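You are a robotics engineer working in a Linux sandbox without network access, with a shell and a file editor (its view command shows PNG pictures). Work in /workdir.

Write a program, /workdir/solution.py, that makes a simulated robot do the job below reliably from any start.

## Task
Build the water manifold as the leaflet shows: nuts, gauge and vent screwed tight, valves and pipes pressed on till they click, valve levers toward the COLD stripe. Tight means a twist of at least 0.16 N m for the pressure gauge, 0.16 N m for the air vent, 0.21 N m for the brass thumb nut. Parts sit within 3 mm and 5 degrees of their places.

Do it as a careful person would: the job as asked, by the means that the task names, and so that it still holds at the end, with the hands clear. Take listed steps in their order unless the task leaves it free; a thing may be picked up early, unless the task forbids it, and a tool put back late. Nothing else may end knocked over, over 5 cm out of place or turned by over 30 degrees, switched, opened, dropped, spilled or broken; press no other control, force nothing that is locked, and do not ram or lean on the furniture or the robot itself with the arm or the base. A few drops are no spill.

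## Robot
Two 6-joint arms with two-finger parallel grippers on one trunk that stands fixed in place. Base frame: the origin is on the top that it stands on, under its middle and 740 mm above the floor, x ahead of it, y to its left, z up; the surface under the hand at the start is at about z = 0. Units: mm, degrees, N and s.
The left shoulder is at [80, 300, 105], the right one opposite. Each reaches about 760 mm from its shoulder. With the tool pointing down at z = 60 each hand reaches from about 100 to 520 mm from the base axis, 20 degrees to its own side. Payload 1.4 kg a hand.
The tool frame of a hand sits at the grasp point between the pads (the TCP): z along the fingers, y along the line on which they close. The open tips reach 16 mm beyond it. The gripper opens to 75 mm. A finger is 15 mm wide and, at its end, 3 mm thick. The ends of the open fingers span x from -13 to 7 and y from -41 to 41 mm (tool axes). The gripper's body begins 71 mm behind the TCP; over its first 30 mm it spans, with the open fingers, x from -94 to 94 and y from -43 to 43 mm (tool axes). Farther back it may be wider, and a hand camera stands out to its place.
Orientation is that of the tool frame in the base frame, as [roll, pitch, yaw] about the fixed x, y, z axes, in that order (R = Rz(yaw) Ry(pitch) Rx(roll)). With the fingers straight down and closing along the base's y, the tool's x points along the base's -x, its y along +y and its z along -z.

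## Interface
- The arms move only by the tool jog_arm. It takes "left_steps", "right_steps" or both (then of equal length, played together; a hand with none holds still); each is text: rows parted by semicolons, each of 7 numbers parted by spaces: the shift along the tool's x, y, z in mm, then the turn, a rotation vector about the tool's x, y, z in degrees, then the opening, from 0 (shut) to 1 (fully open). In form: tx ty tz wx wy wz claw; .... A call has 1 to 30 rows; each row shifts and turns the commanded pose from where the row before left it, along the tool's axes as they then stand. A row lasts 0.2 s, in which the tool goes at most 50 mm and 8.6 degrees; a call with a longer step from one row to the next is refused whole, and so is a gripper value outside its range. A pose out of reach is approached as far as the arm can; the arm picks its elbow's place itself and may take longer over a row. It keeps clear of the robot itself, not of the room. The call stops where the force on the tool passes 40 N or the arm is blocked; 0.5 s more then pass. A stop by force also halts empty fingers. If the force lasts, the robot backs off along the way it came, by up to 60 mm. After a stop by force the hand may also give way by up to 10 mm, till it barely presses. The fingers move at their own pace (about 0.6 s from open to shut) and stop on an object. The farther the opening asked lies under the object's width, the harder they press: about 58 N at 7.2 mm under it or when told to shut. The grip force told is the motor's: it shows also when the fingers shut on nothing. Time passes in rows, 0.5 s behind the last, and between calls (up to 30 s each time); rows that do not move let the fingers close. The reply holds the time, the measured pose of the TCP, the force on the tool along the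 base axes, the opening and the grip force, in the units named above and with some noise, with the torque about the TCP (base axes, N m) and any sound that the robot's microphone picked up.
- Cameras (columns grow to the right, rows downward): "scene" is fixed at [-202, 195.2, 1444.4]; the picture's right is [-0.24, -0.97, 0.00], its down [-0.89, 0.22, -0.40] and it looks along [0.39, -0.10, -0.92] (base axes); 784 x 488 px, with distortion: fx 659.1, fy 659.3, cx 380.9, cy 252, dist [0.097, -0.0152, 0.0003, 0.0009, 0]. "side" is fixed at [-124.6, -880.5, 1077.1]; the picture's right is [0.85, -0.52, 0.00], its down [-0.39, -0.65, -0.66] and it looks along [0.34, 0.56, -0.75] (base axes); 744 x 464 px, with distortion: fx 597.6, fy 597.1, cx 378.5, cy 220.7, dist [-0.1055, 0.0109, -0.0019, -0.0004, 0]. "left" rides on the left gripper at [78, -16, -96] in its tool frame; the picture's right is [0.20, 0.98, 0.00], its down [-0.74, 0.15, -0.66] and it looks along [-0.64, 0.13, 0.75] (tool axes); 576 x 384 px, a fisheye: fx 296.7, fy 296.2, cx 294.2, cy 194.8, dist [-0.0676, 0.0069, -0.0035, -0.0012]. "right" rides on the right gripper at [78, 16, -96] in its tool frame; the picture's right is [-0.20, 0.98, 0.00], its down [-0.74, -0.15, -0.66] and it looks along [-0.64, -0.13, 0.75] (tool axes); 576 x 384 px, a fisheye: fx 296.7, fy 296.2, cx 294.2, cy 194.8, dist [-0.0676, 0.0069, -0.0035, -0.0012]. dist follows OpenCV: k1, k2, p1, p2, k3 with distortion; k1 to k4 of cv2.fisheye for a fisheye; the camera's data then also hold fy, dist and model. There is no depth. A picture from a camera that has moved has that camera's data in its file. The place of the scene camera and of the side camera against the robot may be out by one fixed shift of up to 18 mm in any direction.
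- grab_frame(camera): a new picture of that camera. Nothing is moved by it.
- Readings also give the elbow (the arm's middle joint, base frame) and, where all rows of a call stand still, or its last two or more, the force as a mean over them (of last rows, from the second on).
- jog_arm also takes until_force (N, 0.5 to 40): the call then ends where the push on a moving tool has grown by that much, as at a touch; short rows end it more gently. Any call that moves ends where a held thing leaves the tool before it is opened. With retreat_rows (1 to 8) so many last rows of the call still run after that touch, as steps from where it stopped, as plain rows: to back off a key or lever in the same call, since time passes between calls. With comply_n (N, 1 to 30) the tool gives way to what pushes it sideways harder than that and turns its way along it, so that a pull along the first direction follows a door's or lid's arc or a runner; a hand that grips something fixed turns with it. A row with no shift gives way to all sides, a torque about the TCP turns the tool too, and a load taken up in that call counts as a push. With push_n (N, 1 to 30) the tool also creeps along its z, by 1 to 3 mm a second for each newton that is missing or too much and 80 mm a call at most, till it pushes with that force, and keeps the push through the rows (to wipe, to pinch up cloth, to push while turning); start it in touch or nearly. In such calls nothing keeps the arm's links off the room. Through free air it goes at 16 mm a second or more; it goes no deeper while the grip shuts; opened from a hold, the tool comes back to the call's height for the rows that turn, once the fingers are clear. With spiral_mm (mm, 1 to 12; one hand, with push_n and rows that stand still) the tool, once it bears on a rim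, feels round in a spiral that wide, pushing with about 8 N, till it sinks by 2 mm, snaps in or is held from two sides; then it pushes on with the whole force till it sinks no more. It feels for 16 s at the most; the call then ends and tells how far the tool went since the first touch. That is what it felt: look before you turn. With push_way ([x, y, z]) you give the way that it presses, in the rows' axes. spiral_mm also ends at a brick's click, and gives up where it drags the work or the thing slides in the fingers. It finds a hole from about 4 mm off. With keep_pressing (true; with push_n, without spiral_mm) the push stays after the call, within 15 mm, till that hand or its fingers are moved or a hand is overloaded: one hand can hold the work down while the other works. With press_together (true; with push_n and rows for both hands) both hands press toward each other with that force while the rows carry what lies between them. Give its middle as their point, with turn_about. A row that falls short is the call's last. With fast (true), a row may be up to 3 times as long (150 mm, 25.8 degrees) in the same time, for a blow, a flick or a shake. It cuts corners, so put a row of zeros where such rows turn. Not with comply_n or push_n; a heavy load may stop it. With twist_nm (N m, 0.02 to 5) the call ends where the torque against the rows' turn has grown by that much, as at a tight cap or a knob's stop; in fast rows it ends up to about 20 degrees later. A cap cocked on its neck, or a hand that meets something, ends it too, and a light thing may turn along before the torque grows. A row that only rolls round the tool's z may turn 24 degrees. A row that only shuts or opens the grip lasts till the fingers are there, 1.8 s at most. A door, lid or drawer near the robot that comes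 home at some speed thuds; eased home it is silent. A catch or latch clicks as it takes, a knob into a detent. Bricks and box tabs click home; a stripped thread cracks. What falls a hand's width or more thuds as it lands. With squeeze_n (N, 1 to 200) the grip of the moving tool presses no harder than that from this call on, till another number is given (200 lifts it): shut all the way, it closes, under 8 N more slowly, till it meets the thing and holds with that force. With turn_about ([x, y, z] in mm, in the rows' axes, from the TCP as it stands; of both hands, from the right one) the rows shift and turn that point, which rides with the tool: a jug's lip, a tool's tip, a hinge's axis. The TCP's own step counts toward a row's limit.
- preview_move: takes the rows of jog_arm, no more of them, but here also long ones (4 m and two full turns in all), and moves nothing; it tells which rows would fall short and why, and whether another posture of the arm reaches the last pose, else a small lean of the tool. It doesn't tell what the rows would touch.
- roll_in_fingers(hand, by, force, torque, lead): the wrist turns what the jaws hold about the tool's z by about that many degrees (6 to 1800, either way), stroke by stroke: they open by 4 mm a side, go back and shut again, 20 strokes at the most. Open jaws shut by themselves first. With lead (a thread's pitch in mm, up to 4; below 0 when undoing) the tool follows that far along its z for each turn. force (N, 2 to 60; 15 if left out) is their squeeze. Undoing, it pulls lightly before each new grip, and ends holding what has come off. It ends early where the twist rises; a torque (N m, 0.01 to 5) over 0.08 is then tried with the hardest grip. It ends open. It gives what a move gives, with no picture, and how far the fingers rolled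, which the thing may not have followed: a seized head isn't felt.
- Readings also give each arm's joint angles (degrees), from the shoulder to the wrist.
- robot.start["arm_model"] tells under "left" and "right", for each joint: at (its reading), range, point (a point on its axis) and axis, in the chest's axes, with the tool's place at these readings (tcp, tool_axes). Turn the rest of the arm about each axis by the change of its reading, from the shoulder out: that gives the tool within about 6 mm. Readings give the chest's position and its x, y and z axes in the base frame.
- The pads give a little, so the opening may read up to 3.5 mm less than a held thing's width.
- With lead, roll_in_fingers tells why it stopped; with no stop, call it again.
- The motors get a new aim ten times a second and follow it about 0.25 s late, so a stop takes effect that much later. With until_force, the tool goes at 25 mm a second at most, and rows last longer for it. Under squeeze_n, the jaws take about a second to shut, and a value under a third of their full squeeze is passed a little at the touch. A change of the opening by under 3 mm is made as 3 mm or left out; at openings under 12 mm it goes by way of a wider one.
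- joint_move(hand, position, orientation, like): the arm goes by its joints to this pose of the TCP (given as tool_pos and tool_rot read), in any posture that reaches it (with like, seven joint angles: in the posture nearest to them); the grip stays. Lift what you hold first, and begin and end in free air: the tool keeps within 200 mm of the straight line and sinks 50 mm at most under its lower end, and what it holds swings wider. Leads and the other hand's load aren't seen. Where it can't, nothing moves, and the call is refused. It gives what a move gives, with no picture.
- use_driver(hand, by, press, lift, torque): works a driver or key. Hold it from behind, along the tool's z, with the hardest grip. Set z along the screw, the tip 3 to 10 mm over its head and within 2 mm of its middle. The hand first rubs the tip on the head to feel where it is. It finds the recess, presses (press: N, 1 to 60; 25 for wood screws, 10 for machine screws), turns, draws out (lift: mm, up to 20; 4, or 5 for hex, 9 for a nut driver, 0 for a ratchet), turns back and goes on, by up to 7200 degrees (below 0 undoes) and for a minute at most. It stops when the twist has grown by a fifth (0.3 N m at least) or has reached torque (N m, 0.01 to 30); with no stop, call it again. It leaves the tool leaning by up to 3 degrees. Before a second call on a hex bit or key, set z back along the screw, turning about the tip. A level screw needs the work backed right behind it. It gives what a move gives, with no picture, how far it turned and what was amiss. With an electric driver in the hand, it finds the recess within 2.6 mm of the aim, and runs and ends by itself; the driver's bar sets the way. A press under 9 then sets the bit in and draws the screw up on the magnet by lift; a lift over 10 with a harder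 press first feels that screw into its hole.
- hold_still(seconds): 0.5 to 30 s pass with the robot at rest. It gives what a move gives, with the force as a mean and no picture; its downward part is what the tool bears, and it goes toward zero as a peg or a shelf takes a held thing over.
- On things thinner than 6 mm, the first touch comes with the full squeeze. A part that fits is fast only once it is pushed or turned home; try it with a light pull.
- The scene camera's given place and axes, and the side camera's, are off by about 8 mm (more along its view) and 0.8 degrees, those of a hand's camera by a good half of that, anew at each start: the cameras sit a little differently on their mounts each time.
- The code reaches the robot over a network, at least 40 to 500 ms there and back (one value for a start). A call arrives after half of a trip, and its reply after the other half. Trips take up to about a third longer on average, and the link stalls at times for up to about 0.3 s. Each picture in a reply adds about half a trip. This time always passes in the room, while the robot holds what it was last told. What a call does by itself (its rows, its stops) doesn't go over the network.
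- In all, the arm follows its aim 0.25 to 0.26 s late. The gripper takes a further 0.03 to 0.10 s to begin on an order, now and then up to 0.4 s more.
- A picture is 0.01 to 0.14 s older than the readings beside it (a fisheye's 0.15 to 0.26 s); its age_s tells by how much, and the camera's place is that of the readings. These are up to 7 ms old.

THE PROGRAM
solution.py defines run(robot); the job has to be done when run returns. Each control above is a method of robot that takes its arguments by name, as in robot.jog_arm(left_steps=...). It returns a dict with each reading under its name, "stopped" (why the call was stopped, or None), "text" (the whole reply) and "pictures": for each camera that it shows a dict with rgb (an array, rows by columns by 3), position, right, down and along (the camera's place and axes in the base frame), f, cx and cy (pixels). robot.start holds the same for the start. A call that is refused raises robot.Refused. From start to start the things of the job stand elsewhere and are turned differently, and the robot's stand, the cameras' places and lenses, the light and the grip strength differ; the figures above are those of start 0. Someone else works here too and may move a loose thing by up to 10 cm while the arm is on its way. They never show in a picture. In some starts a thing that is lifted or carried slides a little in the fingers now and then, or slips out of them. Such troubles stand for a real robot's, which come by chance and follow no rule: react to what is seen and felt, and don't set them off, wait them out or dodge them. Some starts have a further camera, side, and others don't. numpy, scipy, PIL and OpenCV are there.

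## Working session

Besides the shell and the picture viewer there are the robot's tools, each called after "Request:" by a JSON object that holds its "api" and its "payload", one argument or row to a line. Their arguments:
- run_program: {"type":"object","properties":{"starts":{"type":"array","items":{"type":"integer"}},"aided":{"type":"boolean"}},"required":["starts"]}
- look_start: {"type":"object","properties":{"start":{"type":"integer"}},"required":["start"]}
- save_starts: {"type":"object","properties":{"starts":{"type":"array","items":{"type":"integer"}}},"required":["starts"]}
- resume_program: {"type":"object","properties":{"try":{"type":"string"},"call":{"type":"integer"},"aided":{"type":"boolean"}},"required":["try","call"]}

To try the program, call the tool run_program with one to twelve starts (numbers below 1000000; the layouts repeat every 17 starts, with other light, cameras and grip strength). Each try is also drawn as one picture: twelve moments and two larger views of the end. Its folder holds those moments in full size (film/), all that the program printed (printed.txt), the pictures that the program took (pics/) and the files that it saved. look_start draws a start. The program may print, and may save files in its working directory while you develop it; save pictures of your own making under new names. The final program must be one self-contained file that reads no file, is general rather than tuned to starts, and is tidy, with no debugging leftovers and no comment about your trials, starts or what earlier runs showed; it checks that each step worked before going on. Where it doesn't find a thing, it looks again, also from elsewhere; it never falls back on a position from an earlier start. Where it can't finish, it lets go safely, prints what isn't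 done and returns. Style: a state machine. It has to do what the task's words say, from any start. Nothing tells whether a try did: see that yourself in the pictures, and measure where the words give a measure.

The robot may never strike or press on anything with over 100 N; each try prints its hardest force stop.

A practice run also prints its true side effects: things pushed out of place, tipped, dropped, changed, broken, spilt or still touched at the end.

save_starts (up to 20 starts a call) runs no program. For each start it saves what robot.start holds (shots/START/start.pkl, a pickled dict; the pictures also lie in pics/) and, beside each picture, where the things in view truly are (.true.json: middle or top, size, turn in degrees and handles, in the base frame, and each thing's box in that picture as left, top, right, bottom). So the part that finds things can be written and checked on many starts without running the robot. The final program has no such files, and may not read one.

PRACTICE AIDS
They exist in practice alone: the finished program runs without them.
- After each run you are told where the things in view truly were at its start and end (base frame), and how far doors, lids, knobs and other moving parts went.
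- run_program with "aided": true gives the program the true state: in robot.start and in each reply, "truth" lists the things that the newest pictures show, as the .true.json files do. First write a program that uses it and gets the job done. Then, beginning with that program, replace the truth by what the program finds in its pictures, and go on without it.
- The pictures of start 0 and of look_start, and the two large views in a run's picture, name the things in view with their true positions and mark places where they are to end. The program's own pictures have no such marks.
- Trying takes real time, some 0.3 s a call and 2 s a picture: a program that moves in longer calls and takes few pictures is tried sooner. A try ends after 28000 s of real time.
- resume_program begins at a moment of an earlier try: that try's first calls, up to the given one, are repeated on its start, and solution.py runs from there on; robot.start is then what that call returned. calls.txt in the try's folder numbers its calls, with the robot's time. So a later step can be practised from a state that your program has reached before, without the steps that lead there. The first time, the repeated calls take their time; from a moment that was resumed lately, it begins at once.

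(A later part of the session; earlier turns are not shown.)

```bash
cd /workdir && cat src/11_joints.py
```

```text
# ------------------------------------------------------------------------- making the joints

OFFSETS = grid(*[np.arange(-6, 6.1, 0.5)] * 2)
PRESSES, THUMB_PRESSES = (22.0, 29.0, 36.0), (26.0, 34.0, 50.0)
LONGEST_STROKE, TRIAL_STROKE, RUNNING_TWIST, ALIGN_LOSS = 205.0, 56.0, 0.3, 2.5


class Groping:
    """Where a hole may lie about the place at which it was seen, given where a part has not gone in."""

    def __init__(self, play, sight):
        along = OFFSETS @ unit(sight[:2])
        spread = (along / 1.5) ** 2 + (norm(OFFSETS) ** 2 - along ** 2) / 1.1 ** 2
        self.play, self.chances = play, (1 + spread / 4) ** -3.0

    def best(self):
        return OFFSETS[(sigmoid((self.play - norm(OFFSETS[:, None] - OFFSETS)) / 0.45) @ self.chances).argmax()]

    def missed(self, offset):
        self.chances *= 1 - 0.85 * sigmoid((self.play - norm(OFFSETS - offset)) / 0.35)


class Fitter(Crew):
    """A crew that can bring parts onto their seats and make them fast."""

    def sight_seat(self, view, step):
        """A step's seat as a close view has it, which is what counts for the hand that took the view."""
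        bench = self.bench
        found = fit(view, bench.assembly([step]), bench.plate, belief(bench.plate, (3, 3, 1.5), (0.3, 0.3, 0.8)),
                    [part.body for part in bench.loose], (12, 7, 4, 2, 2))
        if found.score < 0.36:
            if not self.plate_confirmed:
                raise Astray("the plate is not where it was")
            return bench.plate @ step.seat
        bench.plate = levelled(bench.plate @ twist(0.4 * untwist(inv(bench.plate) @ found.pose)))
        if step.carrier is None:
            return found.pose @ step.seat
        kind, carrier = step.carrier.kind, found.pose @ step.carrier.seat
        prior = belief(carrier, (0.5, 0.5, 0.15), (0.1, 0.1, 2.0 if kind.radius < 50 else 0.15))
        rest = [(bench.assembly([step, step.carrier]), found.pose)]
        refined = fit(view, kind.solids, carrier, prior, rest, (5, 3, 2))
        return (refined.pose if refined.score > 0.4 else carrier) @ inv(step.carrier.seat) @ step.seat

    def see_placed(self, step):
        """What the busy hand's camera makes of a placed part."""
        view = self.look(self.busy)
        pose = self.sight_seat(view, step) @ shift(z=step.rise)
        prior = belief(pose, (1.5, 1.5, 3.0), (1.0, 1.0, 4.0))
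        found = fit(view, step.kind.solids, pose, prior, self.bench.bodies([step]), (8, 5, 3, 2))
        return Sighting(Evidence(view), step.kind, found), untwist(inv(pose) @ found.pose)

    def foot(self, seat):
        """Where the held part's foot is, from its seat along the world's axes."""
        return (self.hold.pose - seat)[:3, 3]

    def peck(self, joint, seat, groping):
        """Tries once to lower the held part onto its seat. Returns the seat as felt, or None."""
        hand, offset = self.hold.hand, groping.best()
        tool = shift(*offset) @ self.hold.tool_for(seat)
        hand.settle(shift(z=joint.entry + 3) @ tool, 1.2)
        hand.glide(shift(z=joint.probe) @ tool, 3.5)
        foot = self.foot(seat)
        groping.missed(foot[:2])
        if foot[2] < joint.caught and norm(foot[:2] - offset) < joint.play + 4:
            return shift(*foot[:2]) @ seat
        self.back_off(joint, tool)
        return None

    def back_off(self, joint, tool):
        self.hold.hand.glide(leaned(self.hold.hand.arm, shift(z=joint.entry + 8) @ tool), 6)

    def lay(self, step, seat):
        """Lowers a part that is in its guides all the way. Tells whether it stays on its seat."""
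        self.hold.hand.glide(shift(z=-2) @ self.hold.tool_for(seat @ shift(step.joint.bias)), 5)
        step.fast = self.foot(seat)[2] < 8
        return step.fast

    def bear_down(self, hand, point, forces, slipped):
        """Presses harder and harder at a point of the tool until something clicks, and tells whether it did."""
        clicks, last = hand.clicks, 4.0
        for force in forces:
            stopped = hand.exert(-UP * np.linspace(last, force, 5)[1:, None], point)
            last = force
            if stopped or hand.clicks > clicks or slipped():
                break
        if not stopped:
            hand.exert(-UP * np.linspace(last, 0, 3)[1:, None], point)
        return hand.clicks > clicks

    def press(self, step, seat):
        """Presses the held part home, or leaves that to the fingertips if the hand leans too much for it.

        A valve that slides all the way and does not click is upside down.
        """
        hold, hand, clicks = self.hold, self.hold.hand, self.hold.hand.clicks
        hand.glide(shift(z=1) @ hold.tool_for(seat), 4)
        step.fast, slack = hand.clicks > clicks, self.foot(seat)[2] < 3.5 and not step.kind.round
        if step.fast or tilt_of(hand.tool) > 26:
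            return True
        point = apply(hold.grasp, step.kind.middle * UP)
        step.fast = self.bear_down(hand, point, PRESSES, lambda: self.foot(seat)[2] < -11)
        if slack and not step.fast:
            self.back_off(step.joint, hold.tool_for(seat))
            hold.grasp = hold.grasp @ step.kind.over
            hold.part.turn_by(step.kind.over)
            raise Setback(f"the {step.kind.name} is upside down")
        return True

    def face_thread(self, step):
        """Turns the held part's frame to where the longest first stroke begins."""
        hold, seat = self.hold, self.bench.plate @ step.seat @ shift(z=step.rise)
        start, span = longest_arc(self.terrain(hold.hand), seat, inv(hold.grasp), hold.width,
                                  top_of(step.kind, seat), step.joint.entry + 6 - step.rise)
        hold.grasp, hold.span = hold.grasp @ turn("z", -start), np.clip(span, 10, LONGEST_STROKE)

    def screw_on(self, step, seat):
        """Gives the held part its first turn, and tells by a light pull whether the thread has taken it."""
        hold, hand = self.hold, self.hold.hand
        turns = np.linspace(0, hold.span, int(hold.span / 8) + 2)
        hand.sweep(hold.tool_for(shift(z=step.rise) @ seat @ turn("z", -turns)), 3.0)
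        before = hand.tool
        if hold.span > 140:
            hand.glide(leaned(hand.arm, shift(z=6.5) @ before), 3)
            if hand.tool[2, 3] - before[2, 3] > 3.8:
                hand.glide(leaned(hand.arm, shift(z=step.joint.entry + 8 - step.rise) @ before), 6)
                raise Setback(f"the thread has not taken the {step.kind.name}")
        step.turned = hold.span
        return True

    def face_step(self, hand, step, above, opening):
        """Goes above a placed part with empty fingers, and returns its seat as seen from there."""
        self.go_above(hand, above, opening)
        seat = self.sight_seat(self.look(hand), step)
        hand.opening = opening
        return seat

    def come_over(self, step, holds, width, height, opening=None, extra_costs=0.0):
        """Brings empty fingers to a height over the best of some holds on a placed part. Returns hand and pose."""
        tools = self.bench.plate @ step.seat @ holds
        terrains = [self.terrain(hand, [step]) for hand in self.hands]
        costs = np.array([pose_costs(terrain, lifted(tools, GRIP_SLACK), width, 0.0, height) + extra_costs
                          + 3 * (hand is not self.busy) for hand, terrain in zip(self.hands, terrains)])
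        if costs.min() >= NEVER:
            raise Setback(f"no finger gets to the {step.kind.name}")
        k, best = np.unravel_index(costs.argmin(), costs.shape)
        if opening is None:
            opening = widest_opening(terrains[k], tools[best], width)
        tool = self.face_step(self.hands[k], step, shift(z=height) @ tools[best], opening) @ holds[best]
        self.hands[k].settle(shift(z=height) @ tool, 1.5)
        return self.hands[k], tool

    def thumb(self, step):
        """Presses a placed part home from above with the fingertips, which stay apart over a valve's bore."""
        yaw, tilt = grid(range(0, 360, 15), (0, 8, 16, 24, 32)).T
        holds = shift(z=step.kind.top) @ turn("z", yaw) @ turn("y", 180 - tilt) @ shift(*-FINGERTIP)
        height, opening = step.joint.entry + 4, 0 if step.kind.round else 14
        hand, tool = self.come_over(step, holds, opening, height, opening, tilt / 6)
        clicks = hand.clicks
        hand.glide(tool, 4)
        step.fast = hand.clicks > clicks or self.bear_down(hand, FINGERTIP, THUMB_PRESSES, lambda: False)
        hand.set_opening(0)
        hand.glide(shift(z=height) @ tool, 8, rest=True)
        hand.set_opening(opening_for(30, WIDE_GAP))

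    def align(self, step, yaw):
        """Turns a valve on its stub until its lever points straight at the cold stripe."""
        kind, height = step.kind, 34.0
        holds = kind.grips[(kind.widths == kind.widths[0]) & (tilt_of(kind.grips) < 21)]
        hand, tool = self.come_over(step, turn("z", yaw) @ holds, kind.widths[0], height)
        opening = hand.opening
        try:
            if not hand.glide(tool):
                hand.set_opening(0)
                start, centre = hand.tool, apply(hand.tool, (-1.0, 0.0, 4.0))
                hand.sweep(np.array([turned_about(centre, -angle * UP) @ start
                                     for angle in np.linspace(0, yaw + np.sign(yaw) * ALIGN_LOSS, 6)]))
        finally:
            self.withdraw(hand, opening, shift(z=height) @ tool)

    def best_strokes(self, step):
        """The hand and the hold that turn a placed part the farthest at a stroke, and that arc."""
        kind, options = step.kind, []
        seat = self.bench.plate @ step.seat @ shift(z=GRIP_SLACK)
        for hand in self.hands:
            terrain = self.terrain(hand, [step])
            for hold, width in zip(kind.grips, kind.widths):
                if tilt_of(hold) < 21:
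                    start, span = longest_arc(terrain, seat, hold, width, top_of(kind, seat) + step.rise, step.rise)
                    span = min(span, LONGEST_STROKE)
                    merit = span - 3 * tilt_of(hold) + 10 * (hand is self.busy)
                    options += [(merit, hand, turn("z", start) @ hold, width, span)] * bool(span >= 30)
        if not options:
            raise Setback(f"no hand can turn the {kind.name}")
        return max(options, key=lambda option: option[0])[1:]

    def screw_down(self, step):
        """Runs a placed part down its thread, stroke by stroke, until it withstands the twist time and again.

        The reckoned torque is noisy, so a stall counts for less while the thread has not had its full turns.
        Fingers that go on for long after those are slipping on a tight part.
        """
        hand, hold, width, span = self.best_strokes(step)
        terrain, joint = self.terrain(hand, [step]), step.joint

        def tools(seat, turns):
            return shift(z=step.rise) @ seat @ turn("z", -turns) @ hold

        def above(tool):
            return hovering(hand.arm, tool, top_of(step.kind, seat) + step.rise)

        seat, stalls = self.bench.plate @ step.seat, 0
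        opening = min(widest_opening(terrain, lifted(tool, GRIP_SLACK), width)
                      for tool in tools(seat, np.linspace(0, span, 24)))
        seen = self.face_step(hand, step, above(tools(seat, 0.0)), opening)
        seat = shift(z=1) @ seen
        hand.settle(above(tools(seat, 0.0)), 1.8)
        try:
            hand.glide(tools(seat, 0.0))
            for _ in range(int(max(joint.degrees - step.turned, 0) / span) + 26):
                arc = min(span, joint.degrees - 25 - step.turned)
                trial = stalls > 0 or arc < 30
                angles = np.linspace(0, min(span, TRIAL_STROKE), 28) if trial else np.linspace(0, arc, int(arc / 8) + 2)
                twist_nm = joint.twist if trial else RUNNING_TWIST
                reached, stalled = self.stroke(hand, tools(seat, angles), twist_nm, trial)
                if abs(hand.width - width) > 5:
                    raise Setback(f"the {step.kind.name} is not between the fingers")
                step.turned, stalls = step.turned + reached, (stalls + 1) * stalled
                beyond, felt = step.turned - joint.degrees, hand.tool @ inv(hold)
                step.fast = beyond > 420 or beyond > -25 and stalls >= 4 or beyond > -400 and stalls >= 8
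                if step.fast:
                    break
                drift = np.r_[0.35 * (felt - seat)[:2, 3], 0.5 * (step.rise - (felt - seen)[2, 3])]
                if not stalled and norm(drift[:2]) < 1.4:
                    seat = shift(*np.clip((seat - seen)[:3, 3] + drift, (-4, -4, -2), 4)) @ seen
                hand.opening = opening
                hand.sweep(tools(seat, np.r_[np.linspace(max(reached, 8), 6, int(reached / 15) + 2), 2, 0]), fast=True)
        finally:
            self.withdraw(hand, opening, above(hand.tool))

    @staticmethod
    def stroke(hand, tools, twist_nm, with_care):
        """Shuts the fingers and turns them through poses. Returns how far they got, and whether they stalled."""
        hand.opening = 0
        if with_care:
            hand.set_opening(0)
        stopped = hand.sweep(tools, 2.0, twist_nm=twist_nm) or ""
        first, middle, now = (heading(T[:3, 1]) for T in (tools[0], tools[len(tools) // 2], hand.tool))
        return max(wrap(first - middle) + wrap(middle - now), 0), "torque" in stopped or "twist" in stopped
```

```bash
cd /workdir && sed -n 275,470p runs/019_start220/say.txt | grep -v -E 'RECOVER|Setback in state|SEARCH|anchor' | cut -c1-150
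```

```text
[1256] CARRY 8:red valve 
[1256]    #87 feel 0.54 [0.8, 0.1, -1.2] [-0.8, -0.3, -0.5]
[1256]    stop at [350.0, -312.0, 12.5]
[1262]    #88 feel 0.53 [-0.1, 0.1, 0.0] [-0.7, -0.3, -0.5]
[1271] PICK 8:red valve ([356.2, -339.7, 11.0], 0.45)
[1271]    route right grip 149  tilt 35 finish 999 onward 26
[1282]    #89 took q0.74 [355.7, -339.5, 12.7] width 37.4 F [-0.9, -0.7, -1.8]
[1282] CARRY 8:red valve 
[1282]    #90 feel 0.62 [1.1, 0.3, -1.4] [-0.8, 0.7, -0.6]
[1282]    stop at [490.0, 160.0, 0.0]
[1291]    #91 feel 0.59 [0.2, -0.0, -0.2] [-0.8, -0.2, -0.9]
[1300] PICK 8:red valve ([485.0, 163.2, 28.0], 0.45)
[1300]    route left grip 4  tilt 10 finish 1 onward 1
[1317]    #92 took q0.68 [485.5, 165.4, 28.3] width 23.7 F [-6.0, 2.5, -3.0]
[1317] CARRY 8:red valve 
[1317]    #93 feel 0.50 [4.4, -0.3, 15.6] [0.4, -1.0, 0.6]
[1317] ENTER 8:red valve 
[1320]    #94 feel 0.54 [-0.6, -0.1, 1.3] [-0.1, -0.4, 0.8]
[1320]    #94 seat [('assembly', 0.61, 688), ('red bar', 0.57, 359)] [0.0, 0.3, 1.3, -0.1, 0.3, 0.0]
[1325]    peck [5.6, -0.8, 15.5] tilt 10 F [3.7, -0.4, 6.8]
[1331]    peck [1.5, -0.9, 14.4] tilt 9 F [3.5, -0.4, 8.1]
[1337]    peck [0.8, -0.3, 14.6] tilt 9 F [3.5, -1.2, 8.1]
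[1342]    peck [-0.4, -0.4, 14.5] tilt 9 F [2.6, -0.7, 8.3]
[1344]   ## Setback the red valve does not go onto its seat 
[1345] CARRY 8:red valve 
[1345]    #95 feel 0.42 [0.2, 0.3, -0.5] [0.1, 0.9, 2.7]
[1345] ENTER 8:red valve 
[1348]    #96 feel 0.53 [-0.2, -0.1, 0.5] [0.3, 0.6, 1.1]
[1348]    #96 seat [('assembly', 0.61, 709), ('red bar', 0.56, 376)] [0.4, 0.2, 1.3, -0.1, 0.1, 0.0]
[1352]    peck [-2.9, 0.1, 15.3] tilt 10 F [2.2, -0.5, 8.0]
[1361]    peck [5.1, 1.7, 15.3] tilt 12 F [2.0, -0.8, 8.8]
[1369]    peck [-0.4, 2.1, 24.3] tilt 11 F [1.0, 0.5, 14.0]
[1377]    peck [-2.7, -2.0, 24.7] tilt 11 F [0.8, -0.5, 15.6]
[1378]   ## Setback the red valve does not go onto its seat 
[1380] CARRY 8:red valve 
[1380]    #97 feel 0.51 [-0.1, -0.6, 1.8] [0.7, 15.1, -1.3]
[1380] ENTER 8:red valve 
[1382]    #98 feel 0.49 [-0.5, -0.1, 1.0] [0.1, -0.3, -0.6]
[1382]    #98 seat [('assembly', 0.65, 550), ('red bar', 0.62, 354)] [0.2, 0.2, 1.0, -0.3, 0.1, 0.0]
[1390]    peck [7.6, 3.0, 18.4] tilt 27 F [0.4, -1.5, 7.6]
[1398]    peck [1.5, 0.7, 10.5] tilt 25 F [0.8, -0.5, 4.6]
[1401]    ! ['press', 'bear_down', 'exert'] heard: snap
[1401]    exert 22 tool [322.5, 116.6, 111.2] F [0.0, 1.5, 20.8]
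[1402]    exert 0 tool [326.2, 115.3, 115.0] F [1.8, -1.2, 3.0]
[1402]    pressed True [-2.2, -0.2, -0.8]
[1406] CHECK 8:red valve 
[1406]    #99 seat [('assembly', 0.53, 636), ('red bar', 0.52, 433)] [0.3, 0.1, 0.4, -0.2, 0.0, -0.0]
[1406]    placed? fit 0.55 n128 share 0.71 vis 1.00 [0.3, 0.1, 0.2, -0.6, -0.6, -1.5] turned 0 fast True
[1406] PICK 9:red valve ([266.6, -411.0, 11.1], 0.72)
[1406]    route right grip 150  tilt 30 finish 999 onward 31
[1426]    ! ['pick', 'take', 'glide'] stopped in row 5 (right hand): the held thing left the tool; the commanded pose is now the measured one
[1426]   ## Setback the red valve does not come up 
[1433]    stock red valve [448, -29, 11] 0.62, blue valve [120, 13, 11] 0.56, blue valve [503, -168, 11] 0.69, blue valve [304, -253, 11] 0.71, red va
[1433] PICK 9:red valve ([262.6, -409.8, 11.2], 0.47)
[1433]    route right grip 173  tilt 0 finish 999 onward 54
[1447]    #102 took q0.72 [260.9, -409.6, 11.9] width 55.6 F [-0.3, 0.5, -2.0]
[1447] CARRY 9:red valve 
[1447]    #103 feel 0.72 [0.6, 0.2, -1.4] [0.2, 0.5, 0.1]
[1447]    stop at [224.0, -224.2, 12.5]
[1450]    ! ['go_above', 'go', 'follow'] stopped in row 6 (right hand): the held thing left the tool; the commanded pose is now the measured one
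[1450]   ## Setback the right arm did not get there: stopped in row 6 (right hand): the held thing left the tool; the commanded pose is now the measur
[1457]    stock red valve [448, -29, 11] 0.62, blue valve [120, 13, 11] 0.56, blue valve [503, -168, 11] 0.69, blue valve [304, -252, 11] 0.76, red va
[1457] PICK 9:red valve ([327.4, -368.6, 11.1], 0.6)
[1457]    route right grip 150  tilt 30 finish 999 onward 27
[1471]    #105 took q0.77 [325.7, -368.2, 12.8] width 37.2 F [-0.8, 0.6, -2.3]
[1471] CARRY 9:red valve 
[1471]    #106 feel 0.57 [0.6, 0.4, -1.8] [-0.9, 0.2, -0.1]
[1471]    stop at [430.0, 40.0, 0.0]
[1481]    #107 feel 0.56 [0.1, 0.0, -0.1] [-1.0, -0.3, -1.1]
[1490] PICK 9:red valve ([423.6, 40.5, 28.0], 0.45)
[1490]    route left grip 4  tilt 10 finish 2 onward 2
[1507]    #108 took q0.74 [424.5, 42.9, 28.6] width 24.1 F [-5.1, 3.6, -3.8]
[1507] CARRY 9:red valve 
[1507]    #109 feel 0.69 [0.8, 0.0, -2.1] [0.2, 0.0, 1.4]
[1507] ENTER 9:red valve 
[1510]    #110 feel 0.68 [0.1, -0.1, -0.3] [-0.1, -0.4, 0.2]
[1510]    #110 seat [('assembly', 0.56, 880), ('red bar', 0.6, 365)] [0.5, -0.2, 0.8, -0.1, 0.1, 0.1]
[1515]    peck [-0.9, -0.1, 8.0] tilt 9 F [-0.2, 0.6, 0.5]
[1518]    exert 22 tool [333.3, 59.4, 92.2] F [1.0, 0.1, 23.6]
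[1520]    exert 29 tool [332.1, 60.4, 87.6] F [-0.9, 1.2, 25.7]
[1521]    exert 36 tool [332.1, 60.5, 86.0] F [0.4, 1.1, 32.6]
[1523]    exert 0 tool [333.1, 58.6, 94.4] F [-1.0, 0.1, 1.0]
[1524]   ## Setback the red valve is upside down 
[1526] CARRY 9:red valve 
[1526]    #111 feel 0.62 [-0.1, 0.1, 0.0] [-0.2, -0.4, 0.1]
[1526]    stop at [290.0, 260.0, 56.0]
[1532]    #112 feel 0.65 [0.0, -0.0, -0.2] [-0.1, -0.1, -0.2]
[1540] PICK 9:red valve ([283.5, 259.8, 28.0], 0.45)
[1540]    route left grip 167  tilt 45 finish 999 onward 53
[1555]    #113 took q0.75 [284.3, 259.7, 29.3] width 37.4 F [-0.8, 0.6, -2.7]
[1555] CARRY 9:red valve 
[1555]    #114 feel 0.67 [0.3, 0.5, -0.8] [-0.7, -0.5, -1.7]
[1555]    stop at [416.0, 484.2, 12.5]
[1565]    #115 feel 0.62 [0.4, -0.2, -1.2] [-0.3, -1.1, 0.7]
[1574] PICK 9:red valve ([435.8, 462.3, 11.0], 0.45)
[1574]    route left grip 150  tilt 30 finish 999 onward 27
[1587]    #116 took q0.79 [435.5, 460.8, 14.6] width 37.4 F [-0.4, 0.2, -2.4]
[1587] CARRY 9:red valve 
[1587]    #117 feel 0.61 [-0.8, -0.0, 0.9] [-0.0, -0.0, -0.6]
[1587]    stop at [450.0, 480.0, 0.0]
[1596]    #118 feel 0.61 [-0.2, -0.3, 0.3] [0.3, 0.0, 1.1]
[1605] PICK 9:red valve ([445.6, 483.6, 28.0], 0.45)
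[1605]    route left grip 11  tilt 10 finish 2 onward 2
[1620]    #119 took q0.79 [445.2, 484.8, 28.9] width 23.3 F [-3.3, -1.1, -3.2]
[1620] CARRY 9:red valve 
[1620]    #120 feel 0.67 [0.7, -0.2, -1.1] [0.1, 0.1, 0.4]
[1620] ENTER 9:red valve 
[1625]    #121 feel 0.72 [0.4, -0.1, -0.4] [0.1, -0.1, 0.3]
[1625]    #121 seat [('assembly', 0.59, 856), ('red bar', 0.61, 343)] [0.1, 0.3, 1.2, -0.0, 0.2, 0.0]
[1630]    peck [-1.7, 0.4, 11.3] tilt 10 F [2.3, -2.3, 5.5]
[1633]    ! ['press', 'bear_down', 'exert'] heard: snap
[1633]    exert 22 tool [334.2, 59.6, 94.7] F [-0.5, 0.2, 20.6]
[1634]    exert 0 tool [333.9, 59.1, 96.9] F [-0.8, 1.4, -0.4]
[1634]    pressed True [-1.0, -0.4, 0.2]
[1639] CHECK 9:red valve 
[1639]    #122 seat [('assembly', 0.49, 998), ('red bar', 0.46, 382)] [0.5, -0.5, 1.1, -0.1, 0.2, -0.1]
[1639]    placed? fit 0.64 n118 share 0.82 vis 1.00 [-0.1, -0.5, 0.5, 0.5, 0.2, -0.2] turned 0 fast True
[1639] PICK 10:red valve ([448.7, -29.6, 11.4], 0.74)
[1639]    route left grip 122  tilt 45 finish 999 onward 26
[1653]    #123 took q0.74 [448.2, -28.9, 11.3] width 37.4 F [0.1, -0.2, -2.9]
[1653] CARRY 10:red valve 
[1653]    #124 feel 0.51 [-0.5, -0.3, -1.4] [0.5, -1.1, -1.2]
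[1653]    stop at [450.0, 220.0, 0.0]
[1660]    #125 feel 0.59 [0.0, -0.2, 0.1] [-0.1, 0.5, 0.8]
[1669] PICK 10:red valve ([444.0, 223.4, 28.0], 0.45)
[1669]    route left grip 4  tilt 10 finish 3 onward 3
[1683]    #126 took q0.71 [445.0, 223.0, 28.8] width 24.1 F [5.2, -0.2, -2.0]
[1683] CARRY 10:red valve 
[1683]    #127 feel 0.67 [0.3, -0.2, -1.6] [-0.1, -0.9, -0.8]
[1683] ENTER 10:red valve 
[1687]    #128 feel 0.66 [0.3, -0.0, -0.4] [-0.3, -0.2, -0.1]
[1687]    #128 seat [('assembly', 0.55, 920), ('red bar', 0.57, 284)] [0.1, 0.2, 0.3, -0.1, 0.2, 0.1]
[1694]    peck [-0.7, -0.1, 11.0] tilt 9 F [4.0, -2.7, 6.0]
[1697]    ! ['press', 'bear_down', 'exert'] heard: snap
[1697]    exert 22 tool [331.6, 3.8, 92.7] F [0.2, 0.3, 22.8]
[1699]    exert 0 tool [331.4, 2.8, 95.3] F [-0.3, 0.7, 1.4]
[1699]    pressed True [-1.1, -0.1, 0.9]
[1703] CHECK 10:red valve 
[1703]    #129 seat [('assembly', 0.52, 1130), ('red bar', 0.35, 313)] [0.3, -0.2, 0.2, -0.0, 0.2, -0.1]
[1703]    placed? fit 0.60 n119 share 0.82 vis 1.00 [0.4, -0.9, 1.3, 0.0, -0.2, -0.3] turned 0 fast True
[1703] PICK 11:blue valve ([303.5, -252.4, 10.8], 0.76)
[1703]    route right grip 117  tilt 0 finish 999 onward 47
[1723]    #130 took q0.76 [303.7, -251.2, 11.9] width 37.4 F [0.6, -0.8, -2.7]
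[1723] CARRY 11:blue valve 
[1723]    #131 feel 0.57 [0.4, 0.2, -1.3] [0.1, 0.8, -0.2]
[1723]    stop at [350.0, -368.0, 12.5]
[1726]    #132 feel 0.66 [-0.1, 0.3, -0.4] [0.3, -0.5, -0.6]
[1735] PICK 11:blue valve ([343.9, -339.6, 11.0], 0.45)
[1735]    route right grip 150  tilt 30 finish 999 onward 26
[1754]    #133 took q0.69 [343.9, -341.3, 12.9] width 37.4 F [0.0, 0.5, -2.5]
[1754] CARRY 11:blue valve 
[1754]    #134 feel 0.67 [0.3, 0.2, -0.7] [-0.6, 0.1, -0.3]
[1754]    stop at [470.0, 100.0, 0.0]
[1761]    #135 feel 0.56 [-0.1, -0.1, 0.3] [-0.0, 0.1, -0.1]
[1770] PICK 11:blue valve ([464.7, 102.0, 28.0], 0.45)
[1770]    route left grip 4  tilt 10 finish 1 onward 1
[1788]    #136 took q0.69 [464.4, 103.7, 28.8] width 24.1 F [-4.9, 2.4, -2.8]
[1788] CARRY 11:blue valve 
[1788]    #137 feel 0.67 [-0.2, 0.0, -1.7] [0.0, -0.8, 1.1]
[1788] ENTER 11:blue valve 
[1792]    #138 feel 0.64 [0.5, -0.0, -0.5] [-0.1, 0.2, 1.0]
[1792]    #138 seat [('assembly', 0.61, 1117), ('blue bar', 0.51, 365)] [-0.0, 0.4, 1.1, -0.0, 0.3, 0.0]
[1796]    peck [-0.8, 0.3, 11.6] tilt 9 F [1.4, 0.0, 3.8]
[1799]    ! ['press', 'bear_down', 'exert'] heard: snap
[1799]    exert 22 tool [261.5, 118.5, 92.1] F [0.0, 0.0, 20.1]
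[1801]    exert 0 tool [261.3, 117.6, 93.6] F [1.9, -0.5, 1.5]
[1801]    pressed True [-0.5, -0.5, 0.2]
[1806] CHECK 11:blue valve 
[1806]    #139 seat [('assembly', 0.55, 1316), ('blue bar', 0.39, 397)] [0.2, 0.2, 0.8, 0.1, 0.3, -0.1]
[1806]    placed? fit 0.64 n113 share 0.74 vis 1.00 [0.1, -0.6, 1.4, 0.3, -0.1, 1.6] turned 0 fast True
[1806] PICK 12:blue valve ([119.6, 12.8, 11.3], 0.56)
[1806]    route right grip 152  tilt 0 finish 999 onward 46
[1827]    #140 took q0.67 [118.3, 11.9, 12.3] width 37.4 F [0.1, 0.2, -2.9]
[1827] CARRY 12:blue valve 
[1827]    #141 feel 0.54 [0.2, 0.1, -1.4] [-0.0, -0.1, 0.0]
[1827]    stop at [210.0, -452.0, 12.5]
```

View /workdir/runs/019_start220/film.png

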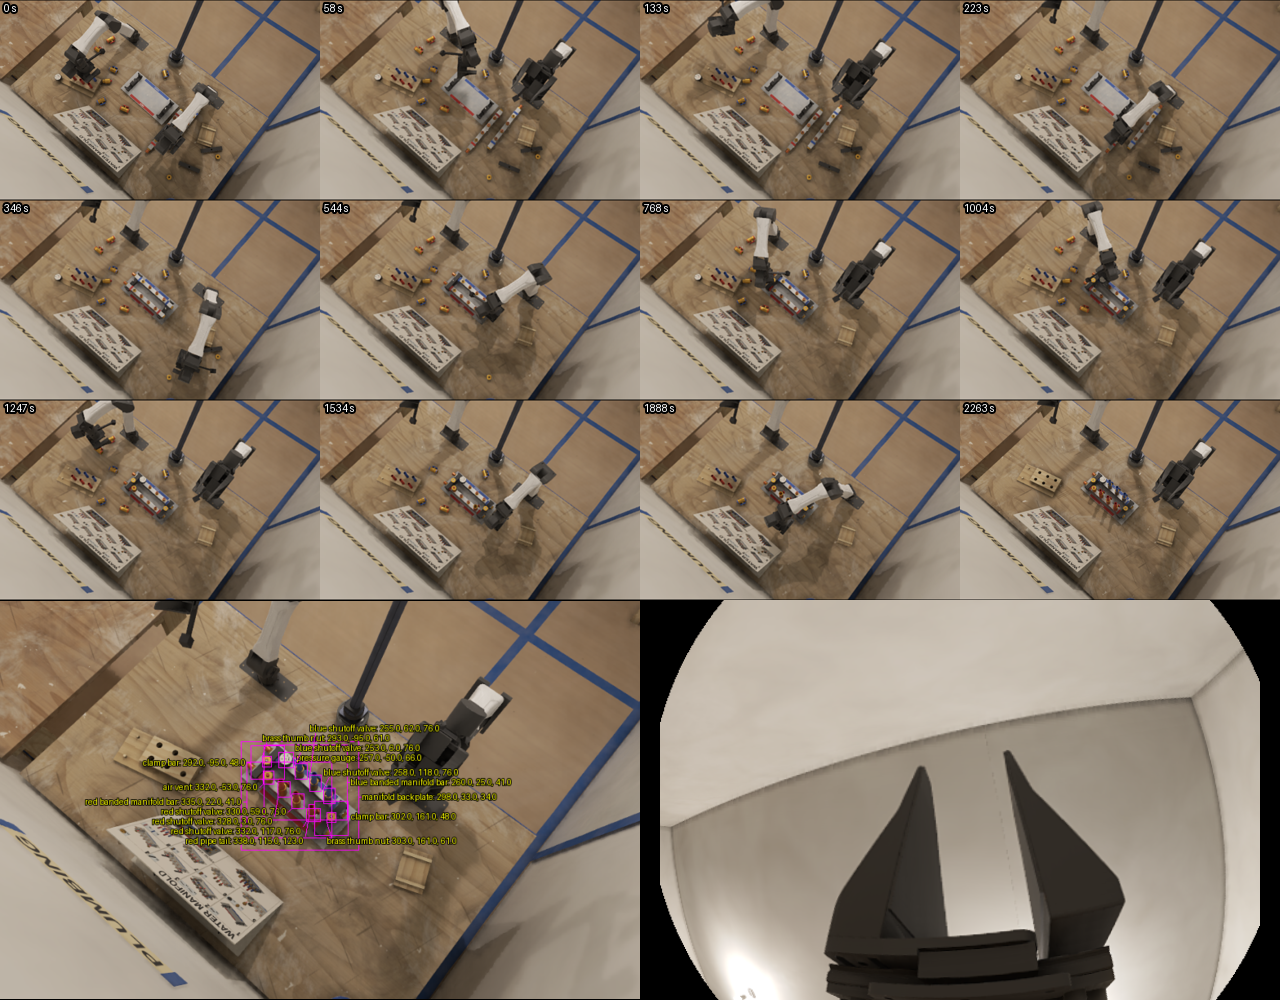

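```bash
cd /workdir && sed -n 470,700p runs/019_start220/say.txt | grep -E 'seat \[|placed|ENTER|FASTEN|pressed|##|!|peck' | cut -c1-150 | tail -62; cat src/10_skills.py
```

```text
[1893] ENTER 12:blue valve 
[1897]    #148 seat [('assembly', 0.63, 1181), ('blue bar', 0.49, 324)] [0.0, 0.1, 0.4, -0.0, 0.4, 0.0]
[1902]    peck [-0.9, 0.1, 11.3] tilt 9 F [2.3, -0.9, 5.4]
[1905]    ! ['press', 'bear_down', 'exert'] heard: snap
[1907]    pressed True [-0.7, -0.0, 0.4]
[1911]    #149 seat [('assembly', 0.61, 1337), ('blue bar', 0.35, 336)] [0.4, -0.2, 0.5, -0.1, 0.3, -0.0]
[1911]    placed? fit 0.62 n113 share 0.75 vis 1.00 [-0.1, -0.9, 1.4, 0.2, -0.3, -0.5] turned 0 fast True
[1989] ENTER 13:blue valve 
[1996]    #158 seat [('assembly', 0.62, 1233), ('blue bar', 0.36, 190)] [0.0, -0.2, -0.4, -0.3, 0.2, 0.0]
[2000]    peck [-0.2, -0.1, 12.2] tilt 1 F [-0.3, -0.5, 4.2]
[2004]    ! ['press', 'bear_down', 'exert'] heard: snap
[2005]    pressed True [-0.7, -0.1, 2.2]
[2010]    #159 seat [('assembly', 0.58, 1346), ('blue bar', 0.23, 230)] [0.1, -0.3, 0.1, -0.2, 0.2, 0.0]
[2010]    placed? fit 0.50 n100 share 0.59 vis 1.00 [-0.1, -0.1, 1.5, -0.2, 0.0, -0.2] turned 0 fast True
[2023] ENTER 14:red pipe 
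[2028]    #162 seat [('assembly', 0.64, 91), ('red valve', 0.59, 46)] [-0.2, 1.2, -0.0, -0.0, -0.0, -0.2]
[2035]    peck [1.3, 0.3, 4.0] tilt 30 F [4.0, 4.6, 2.6]
[2036]    pressed False [0.0, 0.9, 0.9]
[2041]    #163 seat [('assembly', 0.6, 169), ('red valve', 0.42, 58)] [-0.4, 0.5, 0.2, -0.1, 0.0, -0.1]
[2041]    placed? fit 0.92 n73 share 0.84 vis 1.00 [-1.2, 0.7, 0.1, -0.4, -0.4, 1.1] turned 0 fast False
[2041] FASTEN 14:red pipe 
[2050]    #164 seat [('assembly', 0.55, 547), ('red valve', 0.31, 58)] [1.1, -0.1, 0.9, 0.1, 0.2, 0.2]
[2058]    ! ['thumb', 'bear_down', 'exert'] heard: snap
[2066]    #165 seat [('assembly', 0.6, 697), ('red valve', 0.24, 71)] [0.7, -0.4, 1.3, 0.2, 0.3, 0.2]
[2066]    placed? fit 0.85 n35 share 0.83 vis 1.00 [-0.1, -0.1, -2.0, -0.1, -0.6, 0.1] turned 0 fast True
[2083] ENTER 15:red pipe 
[2088]    #168 seat [('assembly', 0.52, 460), ('red valve', 0.57, 82)] [-0.5, 0.2, -1.2, 0.2, 0.1, -0.4]
[2095]    peck [-0.5, 0.3, 5.0] tilt 20 F [0.5, 1.1, 0.9]
[2099]    ! ['press', 'bear_down', 'exert'] heard: snap
[2101]    pressed True [0.3, 0.3, 0.1]
[2106]    #169 seat [('assembly', 0.5, 504), ('red valve', 0.57, 75)] [-0.4, -0.9, -0.8, 0.2, 0.1, -0.4]
[2106]    placed? fit 0.92 n62 share 0.86 vis 1.00 [-0.4, 0.5, -1.1, -0.3, -0.1, 0.6] turned 0 fast True
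[2118] ENTER 16:red pipe 
[2124]    #172 seat [('assembly', 0.55, 714), ('red valve', 0.65, 74)] [0.3, 0.2, -0.2, 0.1, -0.1, -0.1]
[2131]    peck [0.0, 0.5, 8.1] tilt 20 F [0.8, 0.3, -0.1]
[2136]    ! ['press', 'bear_down', 'exert'] heard: snap
[2137]    pressed True [0.3, -0.3, -0.9]
[2142]    #173 seat [('assembly', 0.58, 813), ('red valve', 0.57, 74)] [0.2, -0.7, -0.7, 0.0, -0.1, 0.1]
[2142]    placed? fit 0.91 n62 share 0.86 vis 1.00 [-0.5, 0.6, -1.4, -0.2, -0.2, -0.1] turned 0 fast True
[2154] ENTER 17:blue pipe 
[2160]    #176 seat [('assembly', 0.55, 667), ('blue valve', 0.57, 75)] [-0.8, 0.9, -0.7, -0.1, 0.1, 0.2]
[2167]    peck [0.3, 0.1, 3.7] tilt 20 F [2.3, 6.1, 3.0]
[2172]    ! ['press', 'bear_down', 'exert'] heard: snap
[2173]    pressed True [-0.1, 0.1, -0.1]
[2178]    #177 seat [('assembly', 0.59, 808), ('blue valve', 0.54, 61)] [-0.4, 0.2, -0.5, -0.1, 0.1, 0.2]
[2178]    placed? fit 0.89 n57 share 0.84 vis 1.00 [-0.2, 0.3, -0.7, -0.0, -0.2, 0.4] turned 0 fast True
[2192] ENTER 18:blue pipe 
[2198]    #180 seat [('assembly', 0.61, 869), ('blue valve', 0.53, 81)] [0.2, 0.3, -1.3, -0.0, 0.1, -0.3]
[2202]    peck [0.2, -0.4, 8.1] tilt 20 F [1.1, 3.7, 3.1]
[2207]    ! ['press', 'bear_down', 'exert'] heard: snap
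[2209]    pressed True [-1.3, 0.5, 1.2]
[2213]    #181 seat [('assembly', 0.59, 1045), ('blue valve', 0.53, 78)] [-0.0, -0.7, -0.9, -0.2, -0.0, -0.5]
[2213]    placed? fit 0.82 n64 share 0.86 vis 1.00 [0.4, -0.4, 0.4, 0.0, 0.2, -0.2] turned 0 fast True
[2228] ENTER 19:blue pipe 
[2234]    #184 seat [('assembly', 0.65, 769), ('blue valve', 0.53, 26)] [0.4, -0.8, -1.0, -0.0, 0.0, 0.3]
[2238]    peck [-0.5, 1.0, 18.6] tilt 11 F [2.3, 0.0, 7.9]
[2246]    peck [-0.6, -0.0, 6.3] tilt 11 F [1.0, 0.9, 1.6]
[2251]    ! ['press', 'bear_down', 'exert'] heard: snap
[2252]    pressed True [-0.1, -0.3, 0.8]
[2257]    #185 seat [('assembly', 0.62, 810), ('blue valve', 0.27, 50)] [0.1, -0.6, -1.2, -0.2, -0.0, 0.1]
[2257]    placed? fit 0.86 n16 share 0.73 vis 1.00 [-0.0, 0.2, -0.0, -0.1, -0.0, -0.1] turned 0 fast True


# ------------------------------------------------------------------- moving, looking, gripping

SLIDES = np.array([twist([x, 0, z, 0, angle, 0])
                   for x, z, angle in grid(range(-9, 10, 3), range(-6, 16, 3), range(-24, 25, 6))])


@dataclass
class Hold:
    """A part between the fingers of a hand, with its pose in the tool's frame and how well it shows.

    Until it has been seen there, it may also sit in one of the poses maybe.
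    """
    hand: Hand
    part: Part
    grasp: np.ndarray
    width: float
    score: float = 1.0
    span: float = 0.0
    maybe: tuple = ()

    @property
    def pose(self):
        return self.hand.tool @ self.grasp

    @property
    def empty(self):
        return self.hand.width < 0.5 * self.width

    def tool_for(self, pose):
        return pose @ inv(self.grasp)


class Crew:
    """Both hands at the bench. Only one is busy at a time, while the other waits high up."""

    def __init__(self, robot):
        self.robot, self.bench = robot, Bench()
        self.hands = [Hand(robot, name) for name in SIDE]
        self.busy, self.hold, self.floor = self.hands[0], None, 130.0
        self.chance, self.plate_confirmed = np.random.default_rng(0), False

    def other(self, hand):
        return self.hands[hand is self.hands[0]]

    def terrain(self, hand, without=()):
        return Terrain(self.bench.heights(without), hand.arm, self.floor)

    def load(self, hand):
        return apply(self.hold.grasp, self.hold.part.kind.hull) if self.hold and self.hold.hand is hand else None

    def go(self, hand, q, opening=None):
        """Takes an arm to a posture by a free way, where its fingers are to have the given opening.

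        An arm that has been waiting is anchored first, since any stop changes the commanded poses of both.
        """
        if q is not PARKED:
            self.park(self.other(hand))
            if hand is not self.busy:
                hand.anchor()
            self.busy = hand
        terrain, load = self.terrain(hand), self.load(hand)
        if opening is not None and (terrain.admits(hand.q[None], opening, NEAR)[0] or opening < hand.opening):
            hand.opening = opening
        width = round(hand.width) if load is not None else hand.opening
        path = find_path(terrain, hand.q, q, width, load)
        if path is None:
            raise Setback(f"the {hand.name} arm has no free way")
        hand.follow(path, lambda postures: terrain.admits(postures, width, ROOMY, load), 80 if load is None else 42)
        if opening is not None and hand.opening != opening:
            hand.set_opening(opening)

    def park(self, hand):
        if np.abs(hand.q - PARKED).max() > 8:
            self.go(hand, PARKED)

    def go_above(self, hand, tool, opening=None):
        """Goes to just short of a pose that is to be reached with a run-up. Empty fingers open fully if they can."""
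        q = hand.joints_for(tool, -1.0) - DOWNWARD * FRICTION_LEAD * RUN_UP[0]
        q = np.clip(q, LIMITS[:, 0] + 1.5, LIMITS[:, 1] - 1.5)
        if opening is not None and self.terrain(hand).admits(q[None], FULL_OPENING, NEAR)[0]:
            opening = FULL_OPENING
        self.go(hand, q, opening)

    def go_and_face(self, hands, target, distances, steepness, bearing=None):
        """Points the camera of the first of these hands that can at a target, and returns that hand."""
        heights = self.bench.heights()
        for distance, hand in itertools.product(distances, hands):
            q, steep = viewpoints(hand.arm, target, distance)
            load, terrain = self.load(hand), Terrain(heights, hand.arm, self.floor)
            ok = terrain.admits(q, FULL_OPENING, WIDE, load) & (hand.arm.room(q) > 4) & (steep < 62)
            if ok.any():
                q, eyes = q[ok], (hand.arm.frames(q[ok])[-1] @ hand.mount)[:, :3, 3]
                sight = target + unit(eyes - target)[:, None] * np.arange(40, 160, 10)[:, None]
                cost = (8 * np.abs(steep[ok] - steepness) + 0.1 * travel_cost(q, hand.q)
                        + 400 * (heights[cells(sight[..., :2])] > sight[..., 2]).any(1)
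                        + 120 * ~terrain.admits(q, FULL_OPENING, ROOMY, load))
                if bearing is not None:
                    cost += 4 * np.abs(wrap(heading(target - eyes) - heading(target - shoulder(hand.side)) - bearing))
                for posture in q[np.argsort(cost)][:12:4]:
                    if find_path(terrain, hand.q, posture, FULL_OPENING, load) is not None:
                        self.go(hand, posture, FULL_OPENING if load is None else None)
                        return hand
        return None

    def go_exploring(self):
        """Takes a camera to where it sees most of what is of interest. Returns its hand, if there is any such."""
        chart, heights, best = self.bench.chart, self.bench.heights(), (1.2, None, None)
        interest = cv2.blur(chart.interest * (heights[::CHART_STEP, ::CHART_STEP] < 170), (4, 4))[::4, ::4]
        points, weights = CHART[::4, ::4][interest > 0.04], interest[interest > 0.04] ** 1.5
        for hand in self.hands if len(points) else ():
            q = np.vstack([self.chance.uniform([-110, -40, 30, 0, 30, -115], [110, 50, 140, 86, 150, 115], (2500, 6)),
                           viewpoints(hand.arm, points[weights.argmax()], 300)[0][::3]])
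            q = q[Terrain(heights, hand.arm, self.floor).admits(q, FULL_OPENING, ROOMY)][-900:]
            if len(q):
                gains = hand.coverage(q, points) @ weights
                gains /= 1 + travel_cost(q, hand.q) / 3000 + 0.5 * (hand is not self.busy)
                best = max(best, (gains.max(), hand, q[gains.argmax()]), key=lambda option: option[0])
        _, hand, q = best
        if hand is not None:
            chart.interest *= 1 - 0.5 * np.vstack([hand.coverage(q[None], row) for row in CHART])
            self.go(hand, q, FULL_OPENING)
        return hand

    def overview(self, picture):
        """The view of the fixed camera, in which the robot is left out."""
        view = View(picture, given_pose(picture), wood_tone([picture["rgb"]]))
        view.cover = [(STAND, np.eye(4))] + [body for hand in self.hands for body in arm_bodies(hand.side, hand.q)]
        return view

    def view_of(self, hand, picture, q, slack):
        view = hand.view_of(picture, q, slack)
        view.cover += [(STAND, np.eye(4)), *arm_bodies(-hand.side, PARKED)]
        return view

    def look(self, hand):
        """A new view from a hand's camera, in which a part that the hand holds has been found anew."""
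        view = self.view_of(hand, hand.picture(), hand.q, hand.slack)
        if self.load(hand) is not None:
            self.feel(view)
            view.cover.append((self.hold.part.kind.solids, self.hold.pose))
        return view

    def feel(self, view):
        """Measures how the held part sits between the fingers, where it may have slid."""
        hold, kind, tool = self.hold, self.hold.part.kind, self.hold.hand.tool
        if hold.empty:
            raise Setback(f"the {kind.name} has slipped out")
        others = self.bench.bodies()

        def fitted(pose):
            lever = np.eye(6)
            lever[:3, 3:] = np.radians(np.cross(np.eye(3), apply(inv(pose), tool[:3, 3])).T)
            prior = lever.T @ belief(pose, (2.0, 0.6, 2.0), (1.5, 2.0, 1.5 if kind.radius > 50 else 3.0), tool) @ lever
            return fit(view, kind.solids, pose, prior, others, (12, 7, 4, 2, 2))

        found = max((fitted(tool @ grasp) for grasp in (hold.grasp, *hold.maybe)), key=lambda each: each.score)
        if found.score < min(hold.score - 0.08, 0.55):
            poses = tool @ SLIDES @ hold.grasp
            votes = Evidence(view).weigh(kind, poses)[0][:, 0]
            slid = max((fitted(pose) for pose in poses[np.argsort(-votes)[:9:3]]), key=lambda each: each.score)
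            found = slid if slid.score > found.score + 0.08 else found
        hold.grasp, hold.score, hold.maybe = inv(tool) @ found.pose, found.score, ()

    def take(self, hand, part, skew, grip, terrain):
        """From just above a part, goes down, shuts the fingers on it and lifts it."""
        kind, width = part.kind, part.kind.widths[grip]
        planned = part.askew(skew) @ kind.grips[grip]
        tool, above = shift(z=-part.sunk) @ planned, hovering(hand.arm, planned, top_of(kind, part.pose))
        hand.opening = widest_opening(terrain, planned, width)
        hand.settle(above, 2.0)
        stopped = hand.glide(tool) or hand.tool[2, 3] - tool[2, 3] > 3 and hand.glide(tool)
        blocked = bool(stopped) or hand.tool[2, 3] - tool[2, 3] > 5
        off = untwist(inv(hand.tool) @ tool) * [1, 0, 1, 0, 1, 0]
        if not blocked:
            hand.set_opening(0)
        if blocked or not -5 < hand.width - width < 4 + 3 * skew.any():
            part.quality = 0.0
            self.withdraw(hand, widest_opening(terrain, planned, max(width, hand.width * (not blocked))), above)
            raise Setback(f"the fingers did not get hold of the {kind.name}")
        self.bench.loose.remove(part)
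        self.hold = Hold(hand, part, twist(off) @ inv(kind.grips[grip]), hand.width)
        self.hold.maybe = (twist(off) @ inv(planned) @ part.pose,) if skew.any() else ()
        hand.carry(kind.weight, apply(self.hold.grasp, kind.middle))
        clear = lifted(tool, draw_of(part)) if part.hole else above
        part.hole, part.handled = None, True
        if hand.glide(clear, 12, rest=True):
            raise Setback(f"the {kind.name} does not come up")

    def drag(self, hand, part, tools):
        """Draws a part along with shut fingers that run through these poses."""
        before, after = leaned(hand.arm, shift(z=top_of(part.kind, part.pose) + 12) @ tools[[0, -1]])
        self.go(hand, hand.joints_for(before, 0.0), 0)
        part.move(shift(*0.85 * (tools[-1] - tools[0])[:3, 3]) @ part.pose, 0.0)
        part.handled = True
        if not hand.glide(tools[0], 6):
            hand.sweep(tools, 2.0)
        hand.glide(after, rest=True)

    def withdraw(self, hand, opening, above):
        """Opens the fingers gently and lifts them clear."""
        hand.relax()
        hand.set_opening(opening)
        hand.carry(0.0, np.zeros(3))
        hand.glide(above, 10, rest=True)

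    def release(self, without=()):
        """Lets go of the held part where it is."""
        hand, kind, width, pose = self.hold.hand, self.hold.part.kind, self.hold.width, self.hold.pose
        self.hold = None
        opening = widest_opening(self.terrain(hand, without), lifted(hand.tool, GRIP_SLACK), width)
        self.withdraw(hand, opening, hovering(hand.arm, hand.tool, top_of(kind, pose)))

    def let_go(self):
        """Lowers a part that is still held onto whatever is under it, and opens the fingers."""
        if self.hold is not None:
            hand, part = self.hold.hand, self.hold.part
            points = apply(self.hold.pose, part.kind.hull)
            fall = (points[:, 2] - self.bench.heights()[cells(points[:, :2])]).min()
            with contextlib.suppress(Setback):
                hand.glide(shift(z=-max(fall, 0)) @ hand.tool, 10)
            part.move(self.hold.pose, 0.0)
            self.bench.loose.append(part)
            self.release([part])

    def set_down(self, pose, rest):
        """Takes the held part to a pose on the table, after a look that the place is free, and lets go."""
        hold, hand, part = self.hold, self.hold.hand, self.hold.part
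        self.go_above(hand, leaned(hand.arm, lifted(hold.tool_for(pose), 12)))
        self.bench.absorb(self.look(hand), 260)
        if grown(self.bench.heights(), 8)[cells(apply(pose, part.kind.hull)[:, :2])].max() > 1:
            raise Setback(f"the place for the {part.kind.name} is not free")
        hand.settle(lifted(hold.tool_for(pose), 7), 4.5)
        hand.glide(lifted(hold.tool_for(pose), -1.5), 4)
        stays = np.allclose(pose, rest)
        part.move(shift(*(hold.pose - pose)[:2, 3]) @ rest, SURE if stays else 0.0)
        self.bench.loose.append(part)
        self.release([part])
```

```bash
cd /workdir && for r in 205 207 209 210 212 213 214 215 218; do echo "== $r"; grep -E '##|  ! ' runs/019_start$r/say.txt | grep -v -E "heard: snap|torque grew" | sed -E 's/; the commanded.*//; s/ +/ /g' | cut -c1-150; done; grep -c 'left the tool' runs/01[689]*/say.txt | grep -v ':0'
```

```text
== 205
[219] ! ['go_above', 'go', 'follow'] stopped in row 11 (left hand): the held thing left the tool
[219] ## Setback the left arm did not get there: stopped in row 11 (left hand): the held thing left the tool
[357] ## Setback the fingers did not get hold of the clamp 
[368] ## Setback there is no way to grip the clamp 
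[386] ## Setback the clamp is not made out 
[388] ## Setback the clamp is not made out 
[413] ## Setback the fingers did not get hold of the clamp 
== 207
[1618] ! ['go_above', 'go', 'follow'] stopped in row 6 (right hand): the held thing left the tool
[1618] ## Setback the right arm did not get there: stopped in row 6 (right hand): the held thing left the tool
[1747] ## Setback the fingers did not get hold of the red valve 
[1829] ! ['go_above', 'go', 'follow'] stopped in row 14 (right hand): the held thing left the tool
[1829] ## Setback the right arm did not get there: stopped in row 14 (right hand): the held thing left the tool
[1964] ## Setback the red valve is not made out 
[1975] ## Setback the red valve is not made out 
[1988] ## Setback the red valve is not made out 
[2261] ## Setback the red valve is not made out 
[2272] ## Setback the red valve is not made out 
[2284] ## Setback the red valve is not made out 
== 209
[877] ! ['go_above', 'go', 'follow'] heard: thud | stopped in row 11 (right hand): the held thing left the tool
[877] ## Setback the right arm did not get there: stopped in row 11 (right hand): the held thing left the tool
[1346] ## Setback the left arm did not get there: it is out of reach 
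[1352] ## Setback the left arm did not get there: it is out of reach 
== 210
[357] ## Setback the fingers did not get hold of the clamp 
[1350] ! ['pick', 'take', 'glide'] stopped in row 5 (right hand): the held thing left the tool
[1350] ## Setback the red valve does not come up 
[1488] ## Setback the red valve does not go onto its seat 
[1522] ## Setback the left hand does not come to rest where it should 
[1557] ! ['enter', 'peck', 'glide'] stops so far: 1, the hardest at 40 N | stopped in row 7 (left hand): the force on the tool passed its limit at 40 
[1559] ## Setback the red valve does not go onto its seat 
[1730] ! ['pick', 'take', 'glide'] stops so far: 1, the hardest at 40 N | stopped in row 5 (right hand): the held thing left the tool
[1730] ## Setback the blue valve does not come up 
[2229] ## Setback the blue pipe does not go onto its seat 
== 212
[244] ## Setback the clamp does not go onto its seat 
[339] ## Setback the left arm would meet the robot 
[339] ## Setback the left arm would meet the robot 
[529] ! ['go_and_face', 'go', 'follow'] stops so far: 1 | stopped in row 11 (left hand): the arm was blocked (arm near the robot's body)
[529] ## Setback the left arm did not get there: stopped in row 11 (left hand): the arm was blocked (arm near the robot's body)
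[529] ## Setback the left arm would meet the robot 
[529] ## Setback the left arm would meet the robot 
[529] ## Setback the left arm would meet the robot 
== 213
[1195] ## Setback the right arm would meet the robot 
[1220] ## Setback the right hand does not come to rest where it should 
[1229] ## Setback the right hand does not come to rest where it should 
== 214
[1576] ## Setback the right arm would meet the robot 
== 215
[1398] ! ['go_above', 'go', 'follow'] heard: thud | stopped in row 8 (right hand): the held thing left the tool
[1398] ## Setback the right arm did not get there: stopped in row 8 (right hand): the held thing left the tool
[1470] ## Setback the red valve is upside down 
[2133] ## Setback the blue pipe does not go onto its seat 
== 218
[348] ## Setback the clamp does not go onto its seat 
[374] ## Setback the clamp does not go onto its seat 
[405] ## Setback the clamp does not go onto its seat 
[1537] ! ['go_above', 'go', 'follow'] stops so far: 1 | stopped in row 28 (right hand): the arm was blocked (arm near the robot's body)
[1537] ## Setback the right arm did not get there: stopped in row 28 (right hand): the arm was blocked (arm near the robot's body)
[1548] ## Setback the blue valve is not made out 
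runs/016_start85/say.txt:3
runs/016_start90/say.txt:6
runs/016_start96/say.txt:3
runs/018_start128/say.txt:1
runs/018_start156/say.txt:3
runs/019_start205/say.txt:3
runs/019_start207/say.txt:6
runs/019_start209/say.txt:3
runs/019_start210/say.txt:2
runs/019_start215/say.txt:3
runs/019_start220/say.txt:4
```

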